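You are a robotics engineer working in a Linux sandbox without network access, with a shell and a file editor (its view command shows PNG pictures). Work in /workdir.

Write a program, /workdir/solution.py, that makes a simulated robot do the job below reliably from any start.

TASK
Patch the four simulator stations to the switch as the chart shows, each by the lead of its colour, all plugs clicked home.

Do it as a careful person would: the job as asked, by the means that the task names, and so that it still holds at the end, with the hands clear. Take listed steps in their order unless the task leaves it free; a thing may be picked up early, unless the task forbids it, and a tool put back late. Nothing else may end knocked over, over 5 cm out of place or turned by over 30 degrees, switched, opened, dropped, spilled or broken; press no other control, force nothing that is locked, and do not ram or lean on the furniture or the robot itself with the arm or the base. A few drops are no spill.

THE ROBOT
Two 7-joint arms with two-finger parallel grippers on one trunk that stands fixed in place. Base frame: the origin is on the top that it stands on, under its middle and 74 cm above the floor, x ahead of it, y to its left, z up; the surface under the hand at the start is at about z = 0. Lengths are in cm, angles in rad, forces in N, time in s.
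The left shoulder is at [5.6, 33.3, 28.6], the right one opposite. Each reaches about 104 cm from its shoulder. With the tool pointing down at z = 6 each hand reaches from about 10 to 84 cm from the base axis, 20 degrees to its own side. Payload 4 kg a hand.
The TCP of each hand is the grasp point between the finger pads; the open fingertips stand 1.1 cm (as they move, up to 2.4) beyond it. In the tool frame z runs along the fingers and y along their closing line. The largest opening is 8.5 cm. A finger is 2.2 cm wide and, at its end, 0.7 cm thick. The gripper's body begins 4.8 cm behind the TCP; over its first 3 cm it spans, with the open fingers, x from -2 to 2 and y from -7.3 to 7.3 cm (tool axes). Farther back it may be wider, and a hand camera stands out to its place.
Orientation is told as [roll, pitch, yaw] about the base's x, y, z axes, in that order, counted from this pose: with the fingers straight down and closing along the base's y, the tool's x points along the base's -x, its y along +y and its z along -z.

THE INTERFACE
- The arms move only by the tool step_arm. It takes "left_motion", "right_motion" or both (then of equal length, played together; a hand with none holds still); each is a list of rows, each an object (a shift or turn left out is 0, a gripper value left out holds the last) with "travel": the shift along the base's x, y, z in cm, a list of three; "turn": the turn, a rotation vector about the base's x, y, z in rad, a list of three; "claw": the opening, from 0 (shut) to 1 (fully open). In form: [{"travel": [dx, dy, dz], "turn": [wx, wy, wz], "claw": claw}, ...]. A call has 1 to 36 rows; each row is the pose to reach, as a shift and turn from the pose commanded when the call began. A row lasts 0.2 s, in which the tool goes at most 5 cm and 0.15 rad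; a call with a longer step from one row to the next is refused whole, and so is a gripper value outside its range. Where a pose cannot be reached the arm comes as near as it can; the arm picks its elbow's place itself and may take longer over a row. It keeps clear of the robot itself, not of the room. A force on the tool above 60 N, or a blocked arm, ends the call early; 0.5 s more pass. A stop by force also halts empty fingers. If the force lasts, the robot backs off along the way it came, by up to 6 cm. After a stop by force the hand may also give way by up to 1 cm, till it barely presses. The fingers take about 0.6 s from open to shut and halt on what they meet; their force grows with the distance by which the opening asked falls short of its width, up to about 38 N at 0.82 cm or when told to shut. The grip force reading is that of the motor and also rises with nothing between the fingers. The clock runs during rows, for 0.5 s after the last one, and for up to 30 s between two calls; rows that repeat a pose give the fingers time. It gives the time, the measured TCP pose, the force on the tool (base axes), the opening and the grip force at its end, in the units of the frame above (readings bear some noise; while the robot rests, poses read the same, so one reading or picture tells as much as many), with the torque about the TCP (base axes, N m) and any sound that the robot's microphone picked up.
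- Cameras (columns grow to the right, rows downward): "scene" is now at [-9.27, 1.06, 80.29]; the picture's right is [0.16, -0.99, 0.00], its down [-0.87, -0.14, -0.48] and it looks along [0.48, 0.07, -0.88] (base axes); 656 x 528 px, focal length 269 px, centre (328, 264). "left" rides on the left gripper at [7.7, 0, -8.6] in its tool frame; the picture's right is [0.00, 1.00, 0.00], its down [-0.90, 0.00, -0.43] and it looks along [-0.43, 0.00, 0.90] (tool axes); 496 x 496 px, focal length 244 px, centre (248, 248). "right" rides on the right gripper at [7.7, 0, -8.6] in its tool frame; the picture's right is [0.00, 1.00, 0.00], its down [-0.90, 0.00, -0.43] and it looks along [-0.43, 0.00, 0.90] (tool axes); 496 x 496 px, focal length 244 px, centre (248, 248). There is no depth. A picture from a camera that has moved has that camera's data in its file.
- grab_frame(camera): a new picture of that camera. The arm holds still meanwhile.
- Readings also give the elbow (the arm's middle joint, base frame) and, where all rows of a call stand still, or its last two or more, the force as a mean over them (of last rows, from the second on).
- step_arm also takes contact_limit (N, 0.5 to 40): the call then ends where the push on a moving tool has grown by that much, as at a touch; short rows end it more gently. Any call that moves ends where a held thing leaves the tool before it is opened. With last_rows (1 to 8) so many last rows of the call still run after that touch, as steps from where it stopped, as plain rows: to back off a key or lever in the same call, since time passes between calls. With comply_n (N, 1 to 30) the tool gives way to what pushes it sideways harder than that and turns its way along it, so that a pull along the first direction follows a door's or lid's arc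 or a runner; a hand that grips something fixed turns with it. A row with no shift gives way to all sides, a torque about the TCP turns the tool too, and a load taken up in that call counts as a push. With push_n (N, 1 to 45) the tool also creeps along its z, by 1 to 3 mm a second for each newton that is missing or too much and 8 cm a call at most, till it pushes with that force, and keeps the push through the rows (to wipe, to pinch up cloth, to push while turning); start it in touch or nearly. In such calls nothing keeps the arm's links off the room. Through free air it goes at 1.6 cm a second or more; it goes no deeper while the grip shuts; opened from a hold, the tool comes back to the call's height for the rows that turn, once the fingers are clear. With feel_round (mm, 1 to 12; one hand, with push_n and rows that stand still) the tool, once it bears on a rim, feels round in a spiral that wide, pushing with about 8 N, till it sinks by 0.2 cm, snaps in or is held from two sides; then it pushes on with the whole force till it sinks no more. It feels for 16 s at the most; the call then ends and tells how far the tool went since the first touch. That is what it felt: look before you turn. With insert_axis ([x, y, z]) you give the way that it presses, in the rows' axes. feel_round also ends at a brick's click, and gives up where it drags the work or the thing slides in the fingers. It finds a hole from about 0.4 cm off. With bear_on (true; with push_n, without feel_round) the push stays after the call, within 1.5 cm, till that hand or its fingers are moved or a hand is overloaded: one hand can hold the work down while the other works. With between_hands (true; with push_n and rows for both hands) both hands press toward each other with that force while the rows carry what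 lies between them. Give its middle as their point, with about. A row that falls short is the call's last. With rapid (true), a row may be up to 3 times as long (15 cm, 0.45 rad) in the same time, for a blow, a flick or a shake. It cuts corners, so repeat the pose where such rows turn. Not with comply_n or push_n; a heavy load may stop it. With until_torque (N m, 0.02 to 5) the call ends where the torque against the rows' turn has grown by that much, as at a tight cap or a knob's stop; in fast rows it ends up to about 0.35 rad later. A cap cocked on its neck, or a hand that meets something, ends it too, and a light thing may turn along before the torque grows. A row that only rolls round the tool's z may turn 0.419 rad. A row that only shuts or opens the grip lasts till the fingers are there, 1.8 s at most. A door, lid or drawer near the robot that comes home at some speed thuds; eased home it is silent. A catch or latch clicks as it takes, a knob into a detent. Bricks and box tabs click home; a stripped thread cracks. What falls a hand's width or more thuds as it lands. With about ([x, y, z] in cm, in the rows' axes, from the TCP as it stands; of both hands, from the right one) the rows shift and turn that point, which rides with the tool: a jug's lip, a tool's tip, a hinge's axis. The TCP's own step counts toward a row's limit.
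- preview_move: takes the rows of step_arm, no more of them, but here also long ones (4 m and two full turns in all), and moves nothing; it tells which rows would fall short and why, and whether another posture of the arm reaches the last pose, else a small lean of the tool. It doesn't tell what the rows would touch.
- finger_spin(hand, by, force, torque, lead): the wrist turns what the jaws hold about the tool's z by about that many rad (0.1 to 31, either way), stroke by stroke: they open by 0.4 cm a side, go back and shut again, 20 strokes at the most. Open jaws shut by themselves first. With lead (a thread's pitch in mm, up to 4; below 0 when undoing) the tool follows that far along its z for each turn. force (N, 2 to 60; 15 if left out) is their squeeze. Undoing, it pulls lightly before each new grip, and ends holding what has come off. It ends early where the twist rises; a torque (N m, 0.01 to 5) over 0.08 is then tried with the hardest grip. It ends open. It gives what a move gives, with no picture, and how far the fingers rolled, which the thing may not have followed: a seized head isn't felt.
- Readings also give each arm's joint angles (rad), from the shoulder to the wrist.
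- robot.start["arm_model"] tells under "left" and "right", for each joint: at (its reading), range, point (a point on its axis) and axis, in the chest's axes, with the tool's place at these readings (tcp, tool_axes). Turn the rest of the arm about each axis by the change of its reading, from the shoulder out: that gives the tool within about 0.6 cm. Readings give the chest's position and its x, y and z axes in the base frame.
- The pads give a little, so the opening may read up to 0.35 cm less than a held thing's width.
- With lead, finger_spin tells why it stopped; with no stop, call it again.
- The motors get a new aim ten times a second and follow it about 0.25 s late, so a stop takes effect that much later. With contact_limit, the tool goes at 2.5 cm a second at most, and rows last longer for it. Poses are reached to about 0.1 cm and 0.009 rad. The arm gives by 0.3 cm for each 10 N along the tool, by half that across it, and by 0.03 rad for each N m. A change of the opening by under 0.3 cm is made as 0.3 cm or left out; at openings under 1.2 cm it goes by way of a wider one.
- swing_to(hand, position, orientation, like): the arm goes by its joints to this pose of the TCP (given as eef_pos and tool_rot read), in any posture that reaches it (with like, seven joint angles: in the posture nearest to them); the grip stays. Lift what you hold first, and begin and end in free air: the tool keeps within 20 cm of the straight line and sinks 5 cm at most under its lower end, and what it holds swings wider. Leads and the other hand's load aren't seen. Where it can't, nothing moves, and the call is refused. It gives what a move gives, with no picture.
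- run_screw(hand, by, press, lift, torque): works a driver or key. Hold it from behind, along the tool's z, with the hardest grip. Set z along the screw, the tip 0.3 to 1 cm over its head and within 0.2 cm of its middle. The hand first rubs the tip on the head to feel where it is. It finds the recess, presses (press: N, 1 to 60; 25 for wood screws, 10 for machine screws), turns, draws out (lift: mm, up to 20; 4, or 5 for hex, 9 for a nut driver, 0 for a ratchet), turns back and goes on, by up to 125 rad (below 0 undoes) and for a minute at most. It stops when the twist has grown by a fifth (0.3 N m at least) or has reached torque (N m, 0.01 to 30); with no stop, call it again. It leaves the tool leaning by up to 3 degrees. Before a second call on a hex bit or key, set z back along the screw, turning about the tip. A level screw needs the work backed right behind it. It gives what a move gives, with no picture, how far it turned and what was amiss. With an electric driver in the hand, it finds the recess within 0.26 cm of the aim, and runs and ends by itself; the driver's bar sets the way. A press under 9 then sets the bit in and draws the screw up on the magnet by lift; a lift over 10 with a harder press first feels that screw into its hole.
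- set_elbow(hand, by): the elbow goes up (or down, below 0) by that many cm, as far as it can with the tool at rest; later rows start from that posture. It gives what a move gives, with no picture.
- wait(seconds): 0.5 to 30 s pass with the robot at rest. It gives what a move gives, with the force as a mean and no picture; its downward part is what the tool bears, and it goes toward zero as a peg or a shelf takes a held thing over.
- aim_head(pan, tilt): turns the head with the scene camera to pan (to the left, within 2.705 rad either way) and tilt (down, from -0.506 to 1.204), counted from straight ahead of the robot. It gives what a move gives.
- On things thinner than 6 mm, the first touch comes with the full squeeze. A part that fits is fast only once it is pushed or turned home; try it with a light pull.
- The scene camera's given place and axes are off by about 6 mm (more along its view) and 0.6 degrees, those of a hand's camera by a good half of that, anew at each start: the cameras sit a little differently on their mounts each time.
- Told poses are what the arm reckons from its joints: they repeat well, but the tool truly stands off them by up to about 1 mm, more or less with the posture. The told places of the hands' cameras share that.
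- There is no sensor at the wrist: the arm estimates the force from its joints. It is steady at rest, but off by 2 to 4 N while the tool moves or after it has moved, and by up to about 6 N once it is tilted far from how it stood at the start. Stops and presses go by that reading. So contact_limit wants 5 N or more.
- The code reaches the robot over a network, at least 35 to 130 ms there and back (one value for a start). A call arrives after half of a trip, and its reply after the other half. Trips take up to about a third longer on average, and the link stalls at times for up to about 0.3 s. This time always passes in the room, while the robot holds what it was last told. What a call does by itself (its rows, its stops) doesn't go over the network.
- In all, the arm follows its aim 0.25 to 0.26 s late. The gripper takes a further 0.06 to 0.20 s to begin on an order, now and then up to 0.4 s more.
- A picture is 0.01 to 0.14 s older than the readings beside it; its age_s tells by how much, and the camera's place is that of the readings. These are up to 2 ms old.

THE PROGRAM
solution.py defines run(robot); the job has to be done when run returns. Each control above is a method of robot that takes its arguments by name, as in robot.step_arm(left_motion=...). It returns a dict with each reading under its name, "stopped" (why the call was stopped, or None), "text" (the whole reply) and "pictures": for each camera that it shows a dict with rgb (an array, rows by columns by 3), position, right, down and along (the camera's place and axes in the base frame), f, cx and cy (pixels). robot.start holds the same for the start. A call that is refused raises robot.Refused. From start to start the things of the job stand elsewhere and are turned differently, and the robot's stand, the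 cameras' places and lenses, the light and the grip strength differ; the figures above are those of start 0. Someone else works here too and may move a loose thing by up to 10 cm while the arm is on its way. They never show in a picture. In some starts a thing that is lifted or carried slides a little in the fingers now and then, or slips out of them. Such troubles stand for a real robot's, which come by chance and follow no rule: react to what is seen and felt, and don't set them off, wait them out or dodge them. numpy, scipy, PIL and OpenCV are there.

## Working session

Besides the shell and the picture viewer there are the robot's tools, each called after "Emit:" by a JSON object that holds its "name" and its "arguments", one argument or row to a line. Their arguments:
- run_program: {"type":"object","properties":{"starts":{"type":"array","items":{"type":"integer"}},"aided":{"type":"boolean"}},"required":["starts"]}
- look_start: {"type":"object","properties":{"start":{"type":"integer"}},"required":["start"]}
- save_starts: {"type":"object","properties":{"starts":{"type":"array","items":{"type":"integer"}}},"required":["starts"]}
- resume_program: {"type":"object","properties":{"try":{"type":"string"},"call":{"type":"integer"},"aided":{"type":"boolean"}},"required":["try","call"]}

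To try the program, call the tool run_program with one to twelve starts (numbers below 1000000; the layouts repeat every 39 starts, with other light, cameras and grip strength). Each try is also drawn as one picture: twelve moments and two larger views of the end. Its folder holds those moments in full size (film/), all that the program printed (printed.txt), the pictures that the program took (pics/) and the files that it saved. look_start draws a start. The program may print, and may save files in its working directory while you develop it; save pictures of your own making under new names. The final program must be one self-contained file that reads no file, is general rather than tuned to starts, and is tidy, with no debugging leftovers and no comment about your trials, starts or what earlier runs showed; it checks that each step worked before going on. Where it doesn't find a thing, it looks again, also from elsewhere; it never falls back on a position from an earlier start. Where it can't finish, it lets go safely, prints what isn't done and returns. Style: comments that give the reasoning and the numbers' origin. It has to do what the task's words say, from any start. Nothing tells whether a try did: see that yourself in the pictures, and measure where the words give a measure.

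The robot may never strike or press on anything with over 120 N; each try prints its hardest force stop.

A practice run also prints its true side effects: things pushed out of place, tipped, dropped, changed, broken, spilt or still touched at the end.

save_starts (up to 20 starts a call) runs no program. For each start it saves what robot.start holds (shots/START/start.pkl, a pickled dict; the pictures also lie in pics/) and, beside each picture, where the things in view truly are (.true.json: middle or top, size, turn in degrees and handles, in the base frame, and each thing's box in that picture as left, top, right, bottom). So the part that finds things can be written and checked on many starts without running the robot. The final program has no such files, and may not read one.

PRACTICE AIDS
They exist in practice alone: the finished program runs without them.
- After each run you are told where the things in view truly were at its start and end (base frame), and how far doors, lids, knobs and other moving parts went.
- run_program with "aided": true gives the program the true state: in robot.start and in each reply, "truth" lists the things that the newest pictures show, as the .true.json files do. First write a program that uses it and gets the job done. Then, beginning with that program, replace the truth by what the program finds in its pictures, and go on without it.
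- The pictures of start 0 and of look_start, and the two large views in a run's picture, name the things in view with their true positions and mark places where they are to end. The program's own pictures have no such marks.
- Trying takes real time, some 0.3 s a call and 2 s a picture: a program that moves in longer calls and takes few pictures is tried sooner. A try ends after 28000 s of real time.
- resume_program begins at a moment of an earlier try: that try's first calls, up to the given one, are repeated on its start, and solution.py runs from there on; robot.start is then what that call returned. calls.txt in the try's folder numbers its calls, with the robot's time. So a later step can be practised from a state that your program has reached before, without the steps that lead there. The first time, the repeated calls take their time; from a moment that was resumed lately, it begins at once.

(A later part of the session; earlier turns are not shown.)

```bash
cd /workdir; python tools/att.py 024 2>&1 | tail -n +150
```

```text
== 024_start5 [36.66, 10.97]
  53 v11 red (-8,17) h-106 p-0 r0 T0 r70 p2F w1.40 OK
 125 v18 red (-13,19) h-135 p-0 r90 T0 l46 p5R
 158 v20 red (-13,18) h-135 p-0 r90 T0 l38/0.13 p5R w1.33 OK
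 246 v26 gre (-17,20) h-110 p-0 r0 T0 r70 p4F
 270 v29 gre (-21,21) h-110 p-0 r0 T0 r70 p4F w1.40 OK
 339 v36 gre (-16,18) h-153 p-0 r90 T0 r62 p7R w1.27 OK
 422 v43 pur (-13,-2) h90 p-0 r-0 T0 l54 p8F
 453 v46 pur (-13,-2) h91 p0 r-0 T0 l62 p8F w1.40 OK
 513 v53 pur (-8,-2) h114 p-0 r90 T0 l54/-0.13 p1L w1.44 CLASS
 571 v58 pur (-8,-2) h116 p-0 r-0 T0 r70 p1F
 594 v61 pur (-8,-2) h115 p0 r-0 T0 r70 p1F w1.40 OK
 661 v68 yel (-7,4) h115 p-0 r-0 T0 r54/-0.26 p6F w1.48 ASKEW
 697 v73 yel (-11,1) h120 p-0 r0 T0 r38/-0.13 p6F w1.40 OK
 766 v80 yel (-7,4) h120 p-0 r0 T0 l54/-0.26 p0L | (-7,4) h120 p-0 r0 T0 r80 spot(-11,3)
 802 v83 yel (-7,4) h121 p-0 r0 T0 l54/-0.26 p0L | (-7,4) h121 p-0 r0 T0 l80 spot(-11,3) MET
 855 v88 yel (-7,4) h121 p-0 r0 T0 l54/-0.26 p0L | (-7,4) h121 p-0 r0 T0 l80 spot(-11,3) MET
 899 v93 yel (-7,4) h121 p-0 r0 T0 l54/-0.26 p0L | (-7,4) h121 p-0 r0 T0 l62/-0.13 spot(-11,3) MET
 944 v98 yel (-7,4) h121 p-0 r0 T0 l54/-0.26 p0L | (-7,4) h121 p-0 r0 T0 l100 spot(-11,3) w1.40 laid
 992 v103 yel (-12,3) h137 p-0 r-0 T0 l54 p0L w1.40 CLASS
1038 v108 yel (-12,3) h138 p-0 r0 T0 l-80 spot(-15,7) w1.40 laid
1097 v113 yel (-14,6) h143 p-0 r-0 T0 l46 p0L w1.40 CLASS
1155 v118 yel (-14,6) h143 p-0 r0 T0 r38/-0.13 p0F
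1177 v121 yel (-14,6) h143 p-0 r0 T0 r38/-0.13 p0F w1.44 OK
== 024_start6 [36.73, 11.08]
  64 v11 red (-7,18) h-87 p0 r0 T0 r-62 p2F w1.41 OK
 124 v18 red (-14,15) h-114 p-0 r90 T0 l38 p5R
 149 v20 red (-13,15) h-114 p-8 r90 T0 l38 p5R w1.32 OK
 232 v27 gre (-20,16) h-148 p0 r-0 T0 r54 p4F
 265 v30 gre (-20,16) h-146 p0 r0 T0 r54 p4F w1.41 OK
 340 v37 gre (-22,19) h-162 p0 r90 T0 r38 p7R w1.41 >p7F OK
 420 v44 yel (-8,-2) h70 p0 r-0 T0 l38 p6F
 446 v47 yel (-8,-2) h69 p0 r0 T0 l38 p6F w1.41 OK
 525 v54 yel (-12,-1) h119 p-0 r-0 T0 r30 p0F
 557 v57 yel (-12,-1) h118 p-0 r-0 T0 r30 p0F w1.32 CLASS
 596 v62 yel (-12,-1) h119 p-0 r90 T0 l54 p0L
 619 v65 yel (-12,-1) h119 p-0 r90 T0 l54 p0L w1.32 OK
 716 v72 pur (-19,9) h81 p0 r0 T0 l54 p8F w1.44 OK
 803 v81 pur (-11,-4) h124 p-0 r0 T0 r38/-0.13 p1F
 827 v84 pur (-11,-4) h124 p-0 r0 T0 r38/-0.13 p1F w1.44 OK
 907 v94 inspect filled [0, 1, 2, 4, 5, 6, 7, 8] latches 8 (1.3s)
== 024_start7 [36.54, 10.97]
  84 v17 red (-8,17) h-95 p-0 r0 T0 r70 p2F w1.40 OK
 158 v24 red (-13,18) h-134 p-0 r90 T0 l38 p5R
 190 v26 red (-12,18) h-134 p-11 r90 T0 l38 p5R w1.33 est(-0.4,0.4,0.9) est(-0.3,0.3,0.8) NOSNAP push_home-touch tug tug
 312 v34 red (-5,8,z2.5) h-112 p-17 r110 T13 l38/0.28 p5R MET
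 344 v39 red (-4,8,z1.2) h-111 p-16 r90 T12 l118/0.39 spot(-15,10) w1.44 laid
 392 v44 red (-15,10) h-160 p-1 r-4 T0 l46 p5F w1.44 OK
 459 v51 gre (-16,22) h-83 p-1 r2 T0 r70/-0.13 p4F
 485 v54 gre (-16,22) h-81 p-0 r0 T0 r70 p4F w1.40 OK
 571 v61 gre (-21,21) h-168 p-0 r-0 T0 r38 p7F w1.30 >p7R OK
 650 v67 pur (-13,2) h114 p0 r-0 T0 l54 p8F
 675 v70 pur (-13,2) h113 p-0 r-0 T0 l62 p8F w1.40 est(0.4,0.1,0.6) OK
 738 v77 pur (-16,-0) h113 p-0 r90 T0 l46 p1L w1.40 CLASS
 794 v82 pur (-16,-0) h115 p0 r-0 T0 r38 p1F
 820 v84 pur (-16,-0) h116 p-6 r-0 T0 r38 p1F w1.40 OK
 903 v91 yel (-5,5) h95 p1 r-3 T0 r80/-0.41 spot(-11,3) MISSED
 980 v103 yel NEITHER
1031 v115 yel NEITHER
1096 v126 yel (20,15,z17.6) h118 p15 r24 T? l100/-0.39 spot(-8,10) MISSED
1180 v138 yel NEITHER
1224 v150 yel NEITHER
== 024_start8 [41.65, 16.0]
  64 v11 red (-11,19) h-94 p0 r0 T0 l30 p2B | (-11,19) h-94 p0 r0 T0 r80 spot(-11,15)
  92 v14 red (-10,19) h-93 p-0 r0 T0 l30 p2B | (-6,19) h-93 p-0 r0 T0 l80/0.13 spot(-8,15) w1.39 OK
 160 v21 red (-5,18) h-92 p-0 r90 T0 r-62/0.41 p5R | (-5,18) h-92 p-0 r90 T0 l118/0.41 spot(-8,15)
 188 v24 red (-5,19) h-93 p-0 r0 T0 r-62/0.41 p5F w1.44 LEFT
 229 v29 red NEITHER
 242 v32 red NEITHER
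 256 v35 red NEITHER
 271 v38 red NEITHER
 284 v41 red NEITHER
 299 v44 red NEITHER
 312 v47 gre (-16,17) h-71 p-0 r0 T0 r62 p4F w1.39 OK
 395 v54 gre (-20,16) h-144 p-0 r90 T0 r54 p7R w1.32 OK
 486 v61 pur (-14,9) h104 p-0 r-0 T0 l54 p8F
 515 v64 pur (-14,9) h104 p0 r-0 T0 l54 p8F w1.39 OK
 582 v71 pur (-11,10) h131 p-0 r-0 T0 l54 p1L w1.39 CLASS
 643 v76 pur (-11,10) h131 p-0 r0 T0 r38/-0.41 p1F | (-11,10) h131 p-0 r0 T0 l80 spot(-15,12)
 671 v79 pur (-11,10) h131 p-0 r-0 T0 r38/-0.41 p1F | (-11,10) h131 p-0 r-0 T0 r80 spot(-15,12) w1.51 ASKEW
 720 v84 pur (-11,10) h132 p-0 r-0 T2 r80 spot(-15,12) w1.39 laid
 767 v89 pur (-13,9) h147 p0 r0 T0 l62 p1L
 807 v92 pur (-13,9) h147 p0 r0 T0 l62 p1L w1.39 CLASS
 864 v97 pur (-13,9) h147 p0 r0 T0 l80 spot(-18,8) w1.39 laid
 914 v102 pur (-15,6) h159 p0 r0 T0 l46 p1L w1.39 CLASS
1010 v115 yel (19,21,z17.2) h108 p13 r41 T? l118/-0.40 spot(-8,8) MISSED
1091 v127 yel (19,12,z17.5) h-77 p-6 r-33 T? l38/0.41 p0L | (19,12,z17.5) h-77 p-6 r-33 T? l62/0.41 spot(-11,12) PREVIEW
1149 v138 yel (-9,3) h78 p-0 r0 T0 l-48 p6F w1.44 CLASS
1227 v151 yel (-9,3) h86 p6 r-0 T0 r46 p6F
== 024_start9 [41.52, 16.13]
  52 v11 red (-10,20) h-95 p-0 r0 T0 l30 p2B | (-6,19) h-94 p-0 r0 T0 r80/0.13 spot(-15,19)
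  80 v14 red (-10,20) h-94 p-0 r0 T0 l30 p2B | (-10,20) h-94 p-0 r0 T0 l100 spot(-15,19) w1.40 OK
 158 v21 red (-4,19) h-83 p-0 r90 T0 r-62/0.41 p5R
 195 v25 red (-4,19) h-83 p-0 r90 T0 r-62/0.41 p5R
 233 v29 red (-4,19) h-83 p-0 r90 T0 r-62/0.41 p5R
 272 v33 red (-4,19) h-83 p-0 r90 T0 r-62/0.41 p5R
 310 v37 red (-4,19) h-83 p-0 r90 T0 r-62/0.41 p5R
 351 v41 red (-4,19) h-83 p-0 r90 T0 r-62/0.41 p5R
 390 v45 red (-4,19) h-83 p-0 r90 T0 r-62/0.41 p5R
 429 v49 red (-4,19) h-83 p-0 r90 T0 r-62/0.41 p5R
 457 v52 gre (-9,28) h-95 p-0 r0 T0 l46 p7F
 486 v55 gre (-9,28) h-95 p-0 r0 T0 l46 p7F w1.40 OK
 569 v62 gre (-14,26) h-176 p-10 r90 T10 r54 p4F
 589 v65 gre (-14,26) h-176 p-11 r-0 T10 r54 p4F w1.40 OK
 666 v72 pur (-9,-1) h99 p-0 r-0 T0 r38/-0.13 p8F w1.44 OK
 726 v79 pur (-13,-1) h113 p-0 r-0 T0 r30 p1F w1.44 NOSNAP push_home-touch
 832 v86 pur (-13,-1,z1.8) h112 p-31 r-1 T34 r24 p1F w1.40 OK
 905 v93 yel (-8,11) h76 p0 r-0 T0 r46 p6F w1.40 OK
 969 v100 yel (-12,13) h112 p-0 r-0 T0 r30 p0F w1.32 CLASS
1020 v105 yel (-12,13) h112 p-1 r-8 T0 r24/-0.14 p0F w1.28 CLASS
1068 v110 yel (-12,13) h113 p-0 r90 T0 l54 p0L | (-12,13) h113 p-0 r90 T0 r80 spot(-8,15)
1100 v113 yel (-12,12) h113 p-0 r90 T0 l-54 p0L w1.28 OK look-NOTFOUND
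1216 v133 red NEITHER
```

```bash
cd /workdir; cat src/a_head.py src/i_job.py
```

```text
"""Patch the simulator stations to the switch as the chart shows.

The plugs lie flat and the ports face up.  A plug is therefore held with the
hand leaning back over its cord, so that a quarter turn stands it upright with
the hand leaning toward the robot, clear of the chart.  Where the plug lies so
that no arm can lean that way, it is first lifted from above, laid on a free
spot and gripped anew there.  Lengths are in cm, angles in rad, forces in N.
"""
from collections import Counter, namedtuple
from functools import cached_property
from itertools import combinations, islice, permutations, product

import cv2
import numpy as np
from scipy import ndimage
from scipy.optimize import least_squares
from scipy.spatial.transform import Rotation

X, Y, Z = np.eye(3)
TOOL_DOWN = np.diag([-1.0, 1.0, -1.0])      # tool axes at roll = pitch = yaw = 0

# The plug, measured in close pictures.  Its frame sits in the middle of the
# coloured boot: x toward the nose, y across the fingers, z out of the top face.
BOOT_HALF = np.array([1.2, 0.70, 0.65])
NOSE_LENGTH = 1.3
RELIEF_LENGTH = 1.1                         # the cone between boot and cord
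CORD_RADIUS = 0.18
TETHER = 37.0                               # a 44 cm cord, less the bends at its ends
ARCH_REACH, ARCH_HEIGHT = 10.0, 22.0        # a patched lead's arch sags this far before the ports, and stands this high

# The boxes on the rail, triangulated with the hand cameras.  The rail's frame lies
# on the bench under the switch's last port: x toward the chart, y along the row.
BOX_TOP = 6.24
BOX_FRONT, BOX_BACK = 2.3, 4.9              # from the row of ports
SWITCH_PITCH, STATION_PITCH, SWITCH_TO_STATION = 3.4, 5.6, 7.2
SWITCH_PORTS, STATIONS = 5, 4
PORT_OFFSETS = np.r_[SWITCH_PITCH * np.arange(SWITCH_PORTS)[::-1],
                     -SWITCH_TO_STATION - STATION_PITCH * np.arange(STATIONS)]
RAIL_LEFT, RAIL_RIGHT = PORT_OFFSETS[0] + 2.0, PORT_OFFSETS[-1] - 2.7
CHART_SLOPE, CHART_HEIGHT = 0.586, 26.5     # the chart leans back by 30 degrees
WALL_BEHIND = 28.0                          # the wall begins behind the chart's rear foot

# The finger, from the robot's description.
FINGER_REACH, FINGER_HALF_WIDTH, FULL_OPENING = 2.4, 1.1, 8.5
GRIP_OPENING = 2.4                          # 5 mm of play on each side of the boot
TIP_GAP = 0.33                              # the fingers pass over a cord without pressing it


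class Setback(Exception):
    """A step did not work out; the caller lets go, looks again and retries."""


class Touch(Setback):
    """A guarded move has met something."""


def unit(v):
    return v / np.linalg.norm(v, axis=-1, keepdims=True)


def turn(vector):
    return Rotation.from_rotvec(vector).as_matrix()


def turn_between(a, b):
    """Rotation vector (base axes) that takes the axes of a into those of b."""
    return Rotation.from_matrix(b[..., :3, :3] @ np.swapaxes(a[..., :3, :3], -1, -2)).as_rotvec()


def pose(position, axes):
    """4 x 4 pose(s) from position(s) and 3 x 3 axes."""
    position, axes = np.asarray(position, float), np.asarray(axes, float)
    out = np.zeros(np.broadcast_shapes(position.shape[:-1], axes.shape[:-2]) + (4, 4))
    out[..., :3, :3], out[..., :3, 3], out[..., 3, 3] = axes, position, 1.0
    return out


def shifted(poses, by):
    return pose(poses[..., :3, 3] + by, poses[..., :3, :3])


def placed(frame, points):
    """Points given in a frame, in the base's axes."""
    return np.asarray(points, float) @ frame[:3, :3].T + frame[:3, 3]


def nudged(frame, change):
    """A pose shifted and turned in its own axes by six numbers."""
    return frame @ pose(change[:3], turn(change[3:]))


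def blend(a, b, share):
    """The pose a given share of the way from a to b, straight and turning evenly."""
    position = a[..., :3, 3] + share * (b[..., :3, 3] - a[..., :3, 3])
    return pose(position, turn(share * turn_between(a, b)) @ a[..., :3, :3])


def steps_between(a, b, shift, angle):
    far = np.linalg.norm(b[..., :3, 3] - a[..., :3, 3], axis=-1).max()
    wide = np.linalg.norm(turn_between(a, b), axis=-1).max()
    return max(1, int(np.ceil(max(far / shift, wide / angle))))


def plug_pose(position, nose, top):
    nose, top = np.broadcast_arrays(np.asarray(nose, float), np.asarray(top, float))
    return pose(position, np.stack([nose, np.cross(top, nose), top], -1))


def grip_pose(lean):
    """The tool's pose in the plug's frame; lean is the angle between fingers and plug.

    The fingers' low corner stays TIP_GAP above the face the plug lies on.  Their
    front corner stays 0.35 behind the boot's front, which ends on the box, unless
    that would take them off the boot: such a steep grip only serves for carrying.
    The camera is on the nose's side; a lean below 0 has it on the cord's side.
    """
    sine, cosine = abs(np.sin(lean)), np.cos(lean)
    along, camera_side = np.array([cosine, 0.0, -sine]), np.sign(lean) * np.array([sine, 0.0, cosine])
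    tip = np.array([max(BOOT_HALF[0] - 0.35 - FINGER_HALF_WIDTH * sine, 0.0), 0.0,
                    TIP_GAP - BOOT_HALF[2] + FINGER_HALF_WIDTH * abs(cosine)])
    return pose(tip - FINGER_REACH * along, np.c_[camera_side, np.cross(along, camera_side), along])

# Leeways for fit_plug.  The bench fixes a flat plug's height, roll and pitch, and a tipped one's roll;
# the fingers fix nearly all; a port leaves only the depth free.
FLAT = np.array([2.0, 2.0, 0.05, 0.02, 0.01, 1.0])
TIPPED = np.array([2.0, 2.0, 2.0, 0.02, 1.0, 1.0])
IN_HAND = np.array([0.3, 0.05, 0.03, 0.02, 0.01, 0.03])
IN_PORT = np.array([2.0, 0.1, 0.05, 0.01, 0.01, 0.01])
UNLATCHED = 0.5                 # a plug that hasn't clicked stands this much higher in its port
DETOUR_COST = 9.0               # of laying a plug elsewhere before it is plugged in
QUARTER_ROLL = pose([0, 0, 0], turn(np.pi / 2 * X))

Choice = namedtuple("Choice", "cost arm plug route")
Attempt = namedtuple("Attempt", "arm lean place")


class Patcher(Bench):
    """The job: one plug after the other from the bench into its port."""

    def __init__(self, robot):
        super().__init__(robot)
        self.patches = {}           # colour: its two ports, leads and ports in the order to be patched
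        self.last_seen = {}         # colour: where its loose plugs were
        self.felt = None            # a loose plug's pose with its wide side as the fingers have felt it
        self.attempts = []          # the grips tried since the last progress
        self.moves = Counter()      # colour: how often its next plug has been laid elsewhere
        self.held = None            # the held plug's frame in the tool's

    def able_arms(self):
        return [arm for arm in (self.arm, self.other(self.arm)) if arm.rail is not None]

    def open_ports(self, colour):
        return [port for port in self.patches[colour] if port not in self.filled]

    # ---- finding a lead's plugs

    def is_seated(self, plug):
        middles = port_points(self.rail)[list(self.filled)] + BOOT_HALF[0] * Z
        return (np.linalg.norm(middles - plug[:3, 3], axis=1) < 1.2).any()

    def in_port(self, colour, port, views):
        """The Sighting of a plug that would stand in the port; None if no view shows the place."""
        return fit_plug(views, colour, shifted(seat_poses(self.arm.rail, port, True)[0], UNLATCHED / 2 * Z), IN_PORT)

    def plugs_near(self, colour, target):
        """The lead's loose plugs round a place, and the views that show them."""
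        for arm in self.able_arms():
            views = self.look_at(arm, target)
            if len(views) > 1:
                self.arm = arm
                fits = [self.in_port(colour, port, views) for port in self.open_ports(colour)]
                fits = [fit for fit in fits if fit and fit.unfilled < 0.15] + find_plugs(views, colour, self.is_open)
                return [fit.pose for fit in fits if not self.is_seated(fit.pose)][:len(self.open_ports(colour))], views
        return [], []

    def look_for(self, colour):
        """The lead's loose plugs and the views that show them; first where they were, then all round."""
        targets = [placed(self.rail, place) for place in
                   ((-10, -4, 0), (-8, -20, 0), (-8, 14, 0), (3, -14, 3), (3, 6, 3), (-20, -4, 0))]
        if colour in self.last_seen:
            targets.insert(0, self.last_seen[colour])
        for target in targets:
            plugs, views = self.plugs_near(colour, target)
            if plugs:
                self.last_seen[colour] = np.mean([plug[:3, 3] for plug in plugs], 0)
                # From above, a plug that its cord has tipped looks much like a flat one.
                views += self.look_across(self.arm, plugs[0][:3, 3], unit(np.cross(Z, plugs[0][:3, 0] + 1e-3 * Y)))
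                fits = [fit_plug(views, colour, plug) for plug in plugs]
                plugs = [fit.pose if fit and fit.unfilled < 0.25 else plug for fit, plug in zip(fits, plugs)]
                return [self.settled(colour, plug, showing(views, colour, plug)) for plug in plugs], views
        raise Setback(f"no loose {colour} plug was found")

    def was_felt(self, plug):
        return (self.felt is not None and np.linalg.norm(self.felt[:3, 3] - plug[:3, 3]) < 1.5
                and self.felt[:3, 0] @ plug[:3, 0] > 0.85)

    def settled(self, colour, plug, views):
        """A plug on the bench has its wide or its narrow face down; it lies flat, or tipped by 0.2 onto its nose."""
        if plug[2, 3] > 1.5 or abs(plug[2, 0]) > 0.4:
            return plug
        tipped = abs(plug[2, 0]) > 0.09
        nose = plug[:3, 0] if tipped else unit(plug[:3, 0] * [1, 1, 0])
        side, leeway = unit(np.cross(nose, Z)), TIPPED if tipped else FLAT
        faces = [(plug_pose([*plug[:2, 3], plug[2, 3] if tipped else half], nose, top), leeway[order]) for half, top, order in
                 ((BOOT_HALF[2], np.cross(side, nose), [0, 1, 2, 3, 4, 5]), (BOOT_HALF[1], side, [0, 2, 1, 3, 5, 4]))]
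        if self.was_felt(plug):
            faces = [faces[int(abs(self.felt[2, 1]) > abs(self.felt[2, 2]))]]
        elif len(self.open_ports(colour)) == 2 and not self.moves[colour]:
            faces = faces[:1]           # only a cord's twist rolls a plug onto its narrow face
        free = fit_plug(views, colour, plug, rounds=1)
        fits = [fit for guess, leeway in faces for fit in [fit_plug(views, colour, guess, leeway)] if fit]
        # The free fit always matches a little better, as it also fits the pictures' faults.
        if free and fits and min(fit.misfit for fit in fits) < free.misfit + 0.04:
            return min(fits, key=lambda fit: fit.misfit).pose
        return plug

    def look_again(self, colour, plug, views):
        """A new picture joins the views; the plug must still be where they have it."""
        view = self.arm.picture()
        if not self.is_open(plug[None, :3, 3], view.camera[:3, 3])[0]:
            return plug
        views.append(view)
        fit = fit_plug(views, colour, plug)
        if fit is None or fit.unfilled > 0.25 or np.linalg.norm(fit.pose[:3, 3] - plug[:3, 3]) > 1.5:
            raise Setback(f"the {colour} plug is not where it was")
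        return self.settled(colour, fit.pose, views)

    # ---- choosing what to do with them

    def planner(self, arm):
        return RoutePlanner(self.room(arm, PARKED), arm.joints)

    def reluctance(self, arm, plug, lean=None):
        """The cost of doing again what has failed: the same grip, or any grip on the same plug."""
        return sum(2.5 * (attempt.arm is arm and attempt.lean == lean)
                   + 4.0 * (np.linalg.norm(attempt.place - plug[:3, 3]) < 2) for attempt in self.attempts)

    def port_costs(self, colour):
        return dict(zip(self.open_ports(colour), (0.0, 5.0)))

    def way_to_port(self, colour, plugs, leans=PLUGGING_LEANS, limit=np.inf):
        """The best Choice that takes one of the plugs into a port; or None."""
        depths = [(self.rail[:3, 3] - plug[:3, 3]) @ self.rail[:3, 0] for plug in plugs]
        # A plug close before the boxes goes first, or its own cord would drag it against them.
        options = [(2.5 * (arm is not self.arm) + 6 * (min(depths) < min(depth, 9.5)) + 0.3 * rank
                    + self.reluctance(arm, plug, lean), arm, plug, lean)
                   for arm in self.able_arms() for plug, depth in zip(plugs, depths) for rank, lean in enumerate(leans)]
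        best = None
        for cost, arm, plug, lean in sorted(options, key=lambda option: option[0]):
            if cost + 2.5 > (best.cost if best else limit):         # no route costs much less than 2.5
                break
            doubt = 0.0 if self.was_felt(plug) or len(self.open_ports(colour)) == 2 else 2.0
            route = self.planner(arm).to_port(plug, lean, self.port_costs(colour), doubt)
            if route and cost + route.cost < (best.cost if best else limit):
                best = Choice(cost + route.cost, arm, plug, route)
        return best

    def free_spots(self, colour, plug, plugs, views):
        """Places and directions to lay a plug down in, the best first.

        A bent cord flings a released plug round, so it should trail straight behind it.
        """
        places = [placed(self.rail, [x, y, BOOT_HALF[2]]) for x in np.arange(-8, -30, -3.5)
                  for y in np.arange(RAIL_RIGHT - 2, RAIL_LEFT + 1, 3.5)]
        places = np.array([place for place in places
                           if place[0] > 12 and all(np.linalg.norm(place - other[:3, 3]) > 4 for other in plugs)])
        angles = np.arange(16) * np.pi / 8
        spots = plug_pose(places[:, None], np.c_[np.cos(angles), np.sin(angles), 0 * angles], Z).reshape(-1, 4, 4)
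        outline = np.array([(x, y, -0.4) for x in np.arange(-3, 3.1, 0.75) for y in np.arange(-2.25, 2.3, 0.75)])
        points = outline @ np.swapaxes(spots[:, :3, :3], 1, 2) + spots[:, None, :3, 3]
        # A cord on the bench shows at the same place in all views; one in the air doesn't.
        bare, seen = False, False
        for view in views:
            others = np.max([image for name, image in view.colours.items() if name != colour], 0) > COLOURED
            sees = view.sample(points, view.unhidden) > 0
            bare |= sees & (view.sample(points, cv2.dilate(np.uint8(others), np.ones((7, 7)))) == 0)
            seen |= sees
        pull = (spots[:, :3, 3] - (plug[:3, 3] - 10 * plug[:3, 0]))[:, :2]
        bend = np.arccos(np.clip((unit(pull) * spots[:, :2, 0]).sum(1), -1, 1))
        shift = np.linalg.norm(spots[:, :2, 3] - plug[:2, 3], axis=1)
        costs = (6.0 * (seen & ~bare).any(1) + 2.0 * (~seen).mean(1) + 5 * bend + 0.15 * shift
                 + 0.5 * np.maximum(10 - np.linalg.norm(pull, axis=1), 0))
        usable = gap_to_boxes(self.rail, points).min(1) > 2.5                       # off the rail's base plate
        for port in set(self.patches[colour]) & set(self.filled):
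            anchor = port_points(self.rail)[port]
            usable &= np.linalg.norm(spots[:, :3, 3] - 4 * spots[:, :3, 0] - anchor, axis=1) < TETHER - 7
        return spots[usable][np.argsort(costs[usable])]

    def way_to_spot(self, colour, plugs, views):
        """A Choice that lays a plug elsewhere, at the cost of taking it to its port from there; or None."""
        choices, hopeless = [], 2 * AWKWARD_COST
        for arm, plug in sorted(product(self.able_arms(), plugs), key=lambda pair: self.reluctance(*pair)):
            planner = self.planner(arm)
            leans = sorted(CARRYING_LEANS, key=lambda lean: self.reluctance(arm, plug, lean))
            lifts = list(islice(((lean, *lift) for lean in leans for lift in [planner.lift(plug, lean)] if lift), 3))
            routes = (next(filter(None, (planner.to_spot(frame, chains, lean, spot) for lean, frame, chains in lifts)), None)
                      for spot in self.free_spots(colour, plug, plugs, views)[:150 if lifts else 0])
            for route in islice(filter(None, routes), 20):
                lying = route.goal @ np.linalg.inv(route.frame) @ plug
                onward = self.way_to_port(colour, [lying], PLUGGING_LEANS[:4] if choices else PLUGGING_LEANS, hopeless)
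                choices.append(Choice(onward.cost if onward else hopeless, arm, plug, route))
                if onward and not onward.route.awkward:
                    return choices[-1]
        return min(choices, key=lambda choice: choice.cost, default=None)

    # ---- handling a plug

    def can_carry(self, grasp, route):
        """The robot's own verdict on the way from the grasp to the route's goal."""
        above, goal = raised(grasp, route.frame), grasp_pose(route.goal, route.lean)
        ending = [raised(goal, route.goal), goal] if route.port is None else list(docking_way(goal, route.run_in))
        return self.arm.can_follow([grasp, above] + carry(above, ending[0], route.way) + ending[1:])

    def grip(self, colour, plug, route, views):
        """Come down over the plug, looking twice on the way, and close on it; gives the grip's frame."""
        arm, grasp = self.arm, grasp_pose(route.frame, route.lean)
        views = showing(views, colour, plug)
        self.travel(arm, route.posture, raised(grasp, route.frame))
        if not self.can_carry(grasp, route):
            raise Setback(f"the {arm.side} arm can't follow the route for the {colour} plug")
        plug = self.look_again(colour, plug, views)
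        arm.move([shifted(grasp_pose(followed(route.frame, plug), route.lean), 2.2 * Z)], contact_limit=SNAG_FORCE)
        frame = followed(route.frame, self.look_again(colour, plug, views))
        grasp = grasp_pose(frame, route.lean)
        if arm.feels_something([shifted(grasp, 1.5 * Z), grasp], 10):
            raise Setback(f"the fingers met something over the {colour} plug")
        arm.set_opening(0.0)
        if arm.opening < 0.9:
            raise Setback(f"the fingers missed the {colour} boot")
        # The fingers have centred the plug and turned it parallel to them.
        held = np.linalg.inv(arm.tool) @ frame
        nose = unit(held[:3, 0] * [1, 0, 1])
        self.held = plug_pose(held[:3, 3] * [1, 0, 1], nose, np.cross(nose, Y * np.sign(held[1, 1])))
        arm.trail = [arm.tool]
        return arm.tool @ self.held

    def check_hold(self, colour):
        """See the plug in the fingers, and follow it if it has slid a little."""
        arm = self.arm
        fit = arm.opening > 1.0 and fit_plug([arm.picture()], colour, arm.tool @ self.held, IN_HAND)
        if not fit or fit.misfit > 0.45 or fit.unfilled > 0.25:
            raise Setback(f"the {colour} plug has slipped")
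        self.held = np.linalg.inv(arm.tool) @ fit.pose

    def lay_down(self, colour, frame, route):
        arm, goal = self.arm, off_bench(route.goal @ np.linalg.inv(self.held))
        above = raised(arm.tool, frame)
        arm.move([above] + carry(above, raised(goal, route.goal), route.way), contact_limit=SNAG_FORCE)
        if arm.opening < 0.9:
            raise Setback(f"the {colour} plug has slipped")
        arm.feels_something([goal], 8)
        self.held, self.last_seen[colour] = None, route.goal[:3, 3]
        self.let_go()

    def onward_route(self, colour, frame, route):
        """The opening tells across which side the plug is held; the route is planned anew for that."""
        arm = self.arm
        if not 2 * BOOT_HALF[2] - 0.12 < arm.opening < 2 * BOOT_HALF[1] + 0.07:
            raise Setback(f"the fingers closed to {arm.opening:.2f} cm, not squarely on the {colour} boot")
        wide_grip = arm.opening > BOOT_HALF[1] + BOOT_HALF[2]
        self.felt = frame if wide_grip else frame @ QUARTER_ROLL
        for port in sorted(self.open_ports(colour), key=lambda port: port != route.port):
            onward = self.planner(arm).onward(arm.tool, frame, route.lean, port, wide_grip)
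            if onward and onward.awkward <= route.awkward and self.can_carry(arm.tool, onward):
                self.felt = None
                return onward
        raise Setback(f"as it is held, the {colour} plug can't reach a port")

    def push_home(self, colour, route):
        """Feel for the port and push till the latch clicks."""
        arm = self.arm
        for spiral in (4, 7):
            self.check_hold(colour)
            front, over = docking_way(route.goal @ np.linalg.inv(self.held), route.run_in)[:2]
            arm.move([over], contact_limit=SNAG_FORCE)
            latches = arm.latches
            # Feeling, the hand turns with the torque on it; so it only pushes gently then, as far as the latch.
            arm.play([{"travel": [0, 0, 0]}] * 5, push_n=10, feel_round=spiral, insert_axis=[0, 0, -1])
            miss = (arm.tool @ self.held - route.goal)[:3, 3]
            entered = miss[2] < (UNLATCHED + NOSE_LENGTH) / 2 and np.linalg.norm(miss[:2]) < 0.8
            if entered:
                arm.press_down(latches)
                if arm.latches > latches:
                    return
            arm.move([shifted(arm.tool, (over[2, 3] - arm.tool[2, 3]) * Z), front], contact_limit=SNAG_FORCE)
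            if entered:             # the plug has turned or slid in the fingers, so it has to be gripped anew
                break
        raise Setback(f"the {colour} plug did not click home")

    def plug_in(self, colour, frame, route):
        arm, route = self.arm, self.onward_route(colour, frame, route)
        arm.move([raised(arm.tool, frame)], contact_limit=SNAG_FORCE)
        self.check_hold(colour)
        front = docking_way(route.goal @ np.linalg.inv(self.held), route.run_in)[0]
        arm.move(carry(arm.tool, front, route.way), contact_limit=SNAG_FORCE)
        self.push_home(colour, route)
        self.filled[route.port], self.held = colour, None
        arm.set_opening(GRIP_OPENING)
        self.back_away(arm, [-DRAW_BACK * arm.tool[:3, 2], DRAW_BACK * Z])
        self.withdraw(arm, upward=not leans_forward(route.goal))

    def let_go(self):
        """Take a held plug back the way it came, open, and withdraw."""
        arm, held, self.held = self.arm, self.held, None
        try:
            if held is not None and arm.opening > 0.9 and len(arm.trail) > 1:
                start, *rest = arm.trail
                way_back = [tool for tool in rest[::-1] if tool[2, 3] > start[2, 3] + 1.2]
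                if not arm.feels_something(way_back + [shifted(start, 1.2 * Z)], SNAG_FORCE + 5):
                    arm.feels_something([start], 8)
        except Setback as setback:
            print(setback)
        try:
            arm.set_opening(GRIP_OPENING)
            if arm.tool[2, 3] < 5:
                self.back_away(arm, [3.5 * Z, -4 * arm.tool[:3, 2], 2 * Z])
            self.withdraw(arm)
        except Setback as setback:
            print(setback)

    # ---- the whole job

    def advance(self, colour):
        """One step nearer: a plug goes into a port, or to a better place, or the other arm takes over."""
        plugs, views = self.look_for(colour)
        choice = self.way_to_port(colour, plugs)
        detour = DETOUR_COST * (1 + 0.5 * self.moves[colour])
        if choice is None or choice.cost > detour + 5:
            other = self.way_to_spot(colour, plugs, views)
            if other and (choice is None or other.cost + detour < choice.cost):
                choice = other
        if choice is None:
            raise Setback(f"neither arm can take the {colour} plug")
        _, arm, plug, route = choice
        if arm is not self.arm:
            self.arm = arm
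            return
        self.attempts.append(Attempt(arm, route.lean, plug[:3, 3]))
        frame = self.grip(colour, plug, route, views)
        if route.port is None:
            self.lay_down(colour, frame, route)
            self.moves[colour] += 1
        else:
            self.plug_in(colour, frame, route)
            self.attempts, self.moves[colour] = [], 0

    def latch_is_missing(self):
        return sum(arm.latches for arm in self.arms) < len(self.filled)

    def reopen(self, port):
        colour = self.filled.pop(port)
        self.last_seen[colour] = port_points(self.rail)[port] * [1, 1, 0] - 8 * X
        print(f"the {colour} plug has come out of its port")

    def inspect(self):
        """A tug on a cord can unlatch its plug: every filled port is looked at, and reopened if need be."""
        heights, groups = {}, (range(SWITCH_PORTS), range(SWITCH_PORTS, len(PORT_OFFSETS)))
        for ports in sorted(groups, key=lambda ports: abs(port_points(self.rail)[ports, 1].mean() - self.arm.tool[1, 3])):
            middle, ports = port_points(self.rail)[ports].mean(0), set(ports) & set(self.filled)
            for arm in self.able_arms() if ports else ():
                views = self.look_at(arm, middle) + self.look_across(arm, middle, X)
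                if views:
                    self.arm = arm
                    break
            for port in ports:
                colour, seat = self.filled[port], seat_poses(self.arm.rail, port, True)[0]
                # Other cords may hide a plug in one view; an empty port lacks the colour in all.
                shares = [unfilled_share(view, colour, seat) for view in views]
                if min((share for share in shares if share is not None), default=0) > 0.5:
                    self.reopen(port)
                elif showing(views, colour, seat):
                    heights[port] = self.in_port(colour, port, showing(views, colour, seat)).pose[2, 3]
        if self.latch_is_missing() and heights:         # then a plug still stands in its port, a little higher
            self.reopen(max(heights, key=heights.get))

    def arrange(self, patches, views):
        """The order of the leads and of their ports.

        A lead's near port comes first, so that its other end is dragged least.  The cord's twist
        mostly rolls that end onto its side, and then the hand has to lean on along the row to plug
        it in: the leads go in the order that keeps the ports on that side empty.
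        """
        grid = plane_grid(self.rail, (-28, -5), (-50, 40), 2)
        for colour, ports in patches.items():
            seen = sum(view.sample(grid, view.colours[colour]) > COLOURED for view in views) + 1e-6
            place = self.last_seen[colour] = np.average(grid.reshape(-1, 3), 0, seen.ravel())
            patches[colour] = sorted(ports, key=lambda port: np.linalg.norm(port_points(self.rail)[port] - place))

        def blocked(order):
            ports = [port for colour in order for port in patches[colour]]
            return sum(any((earlier - ports[i]) * (ports[i] - ports[i - 1]) > 0 for earlier in ports[:i])
                       for i in range(1, len(ports), 2))

        return {colour: patches[colour] for colour in min(permutations(patches), key=blocked)}

    def measure(self):
        """Each arm measures the ports while they are still open; the first that can also reads the chart."""
        self.find_rail()
        for arm in self.arms:
            arm.set_opening(GRIP_OPENING)
        middle, views, patches = port_points(self.rail).mean(0), [], None
        for arm in sorted(self.arms, key=lambda arm: np.linalg.norm(arm.linkage.points[1] - middle)):
            try:
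                own_views, self.arm = self.survey(arm), arm
                views += own_views
                patches = patches or self.study_chart(arm, own_views)
            except Setback as setback:
                print(setback)
        if not patches:
            raise Setback("the chart has not been read")
        self.patches = self.arrange(patches, views)

    def patch_all(self):
        self.measure()
        steps, inspected = Counter(), False
        for _ in range(70):
            # A lead that gives trouble waits while the others have their turn.
            colour = min(filter(self.open_ports, self.patches), key=lambda name: steps[name] // 10, default=None)
            if colour is None and inspected:
                return
            try:
                if (colour is None or self.latch_is_missing()) and not inspected:
                    self.inspect()
                    inspected = True
                else:
                    steps[colour], inspected = steps[colour] + 1, False
                    self.advance(colour)
            except Setback as setback:
                print(setback)
                self.let_go()

    def stand_clear(self):
        for arm in (self.arm, self.other(self.arm)):
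            try:
                self.park(arm)
            except Setback as setback:
                print(setback)


def run(robot):
    patcher = Patcher(robot)
    try:
        patcher.patch_all()
    except Setback as setback:
        print(f"Not done: no lead is patched, as {setback}.")
    if patcher.rail is not None:
        patcher.stand_clear()
    for colour in patcher.patches:
        if patcher.open_ports(colour):
            print(f"Not done: {len(patcher.open_ports(colour))} of the {colour} lead's plugs are not in their ports.")
```

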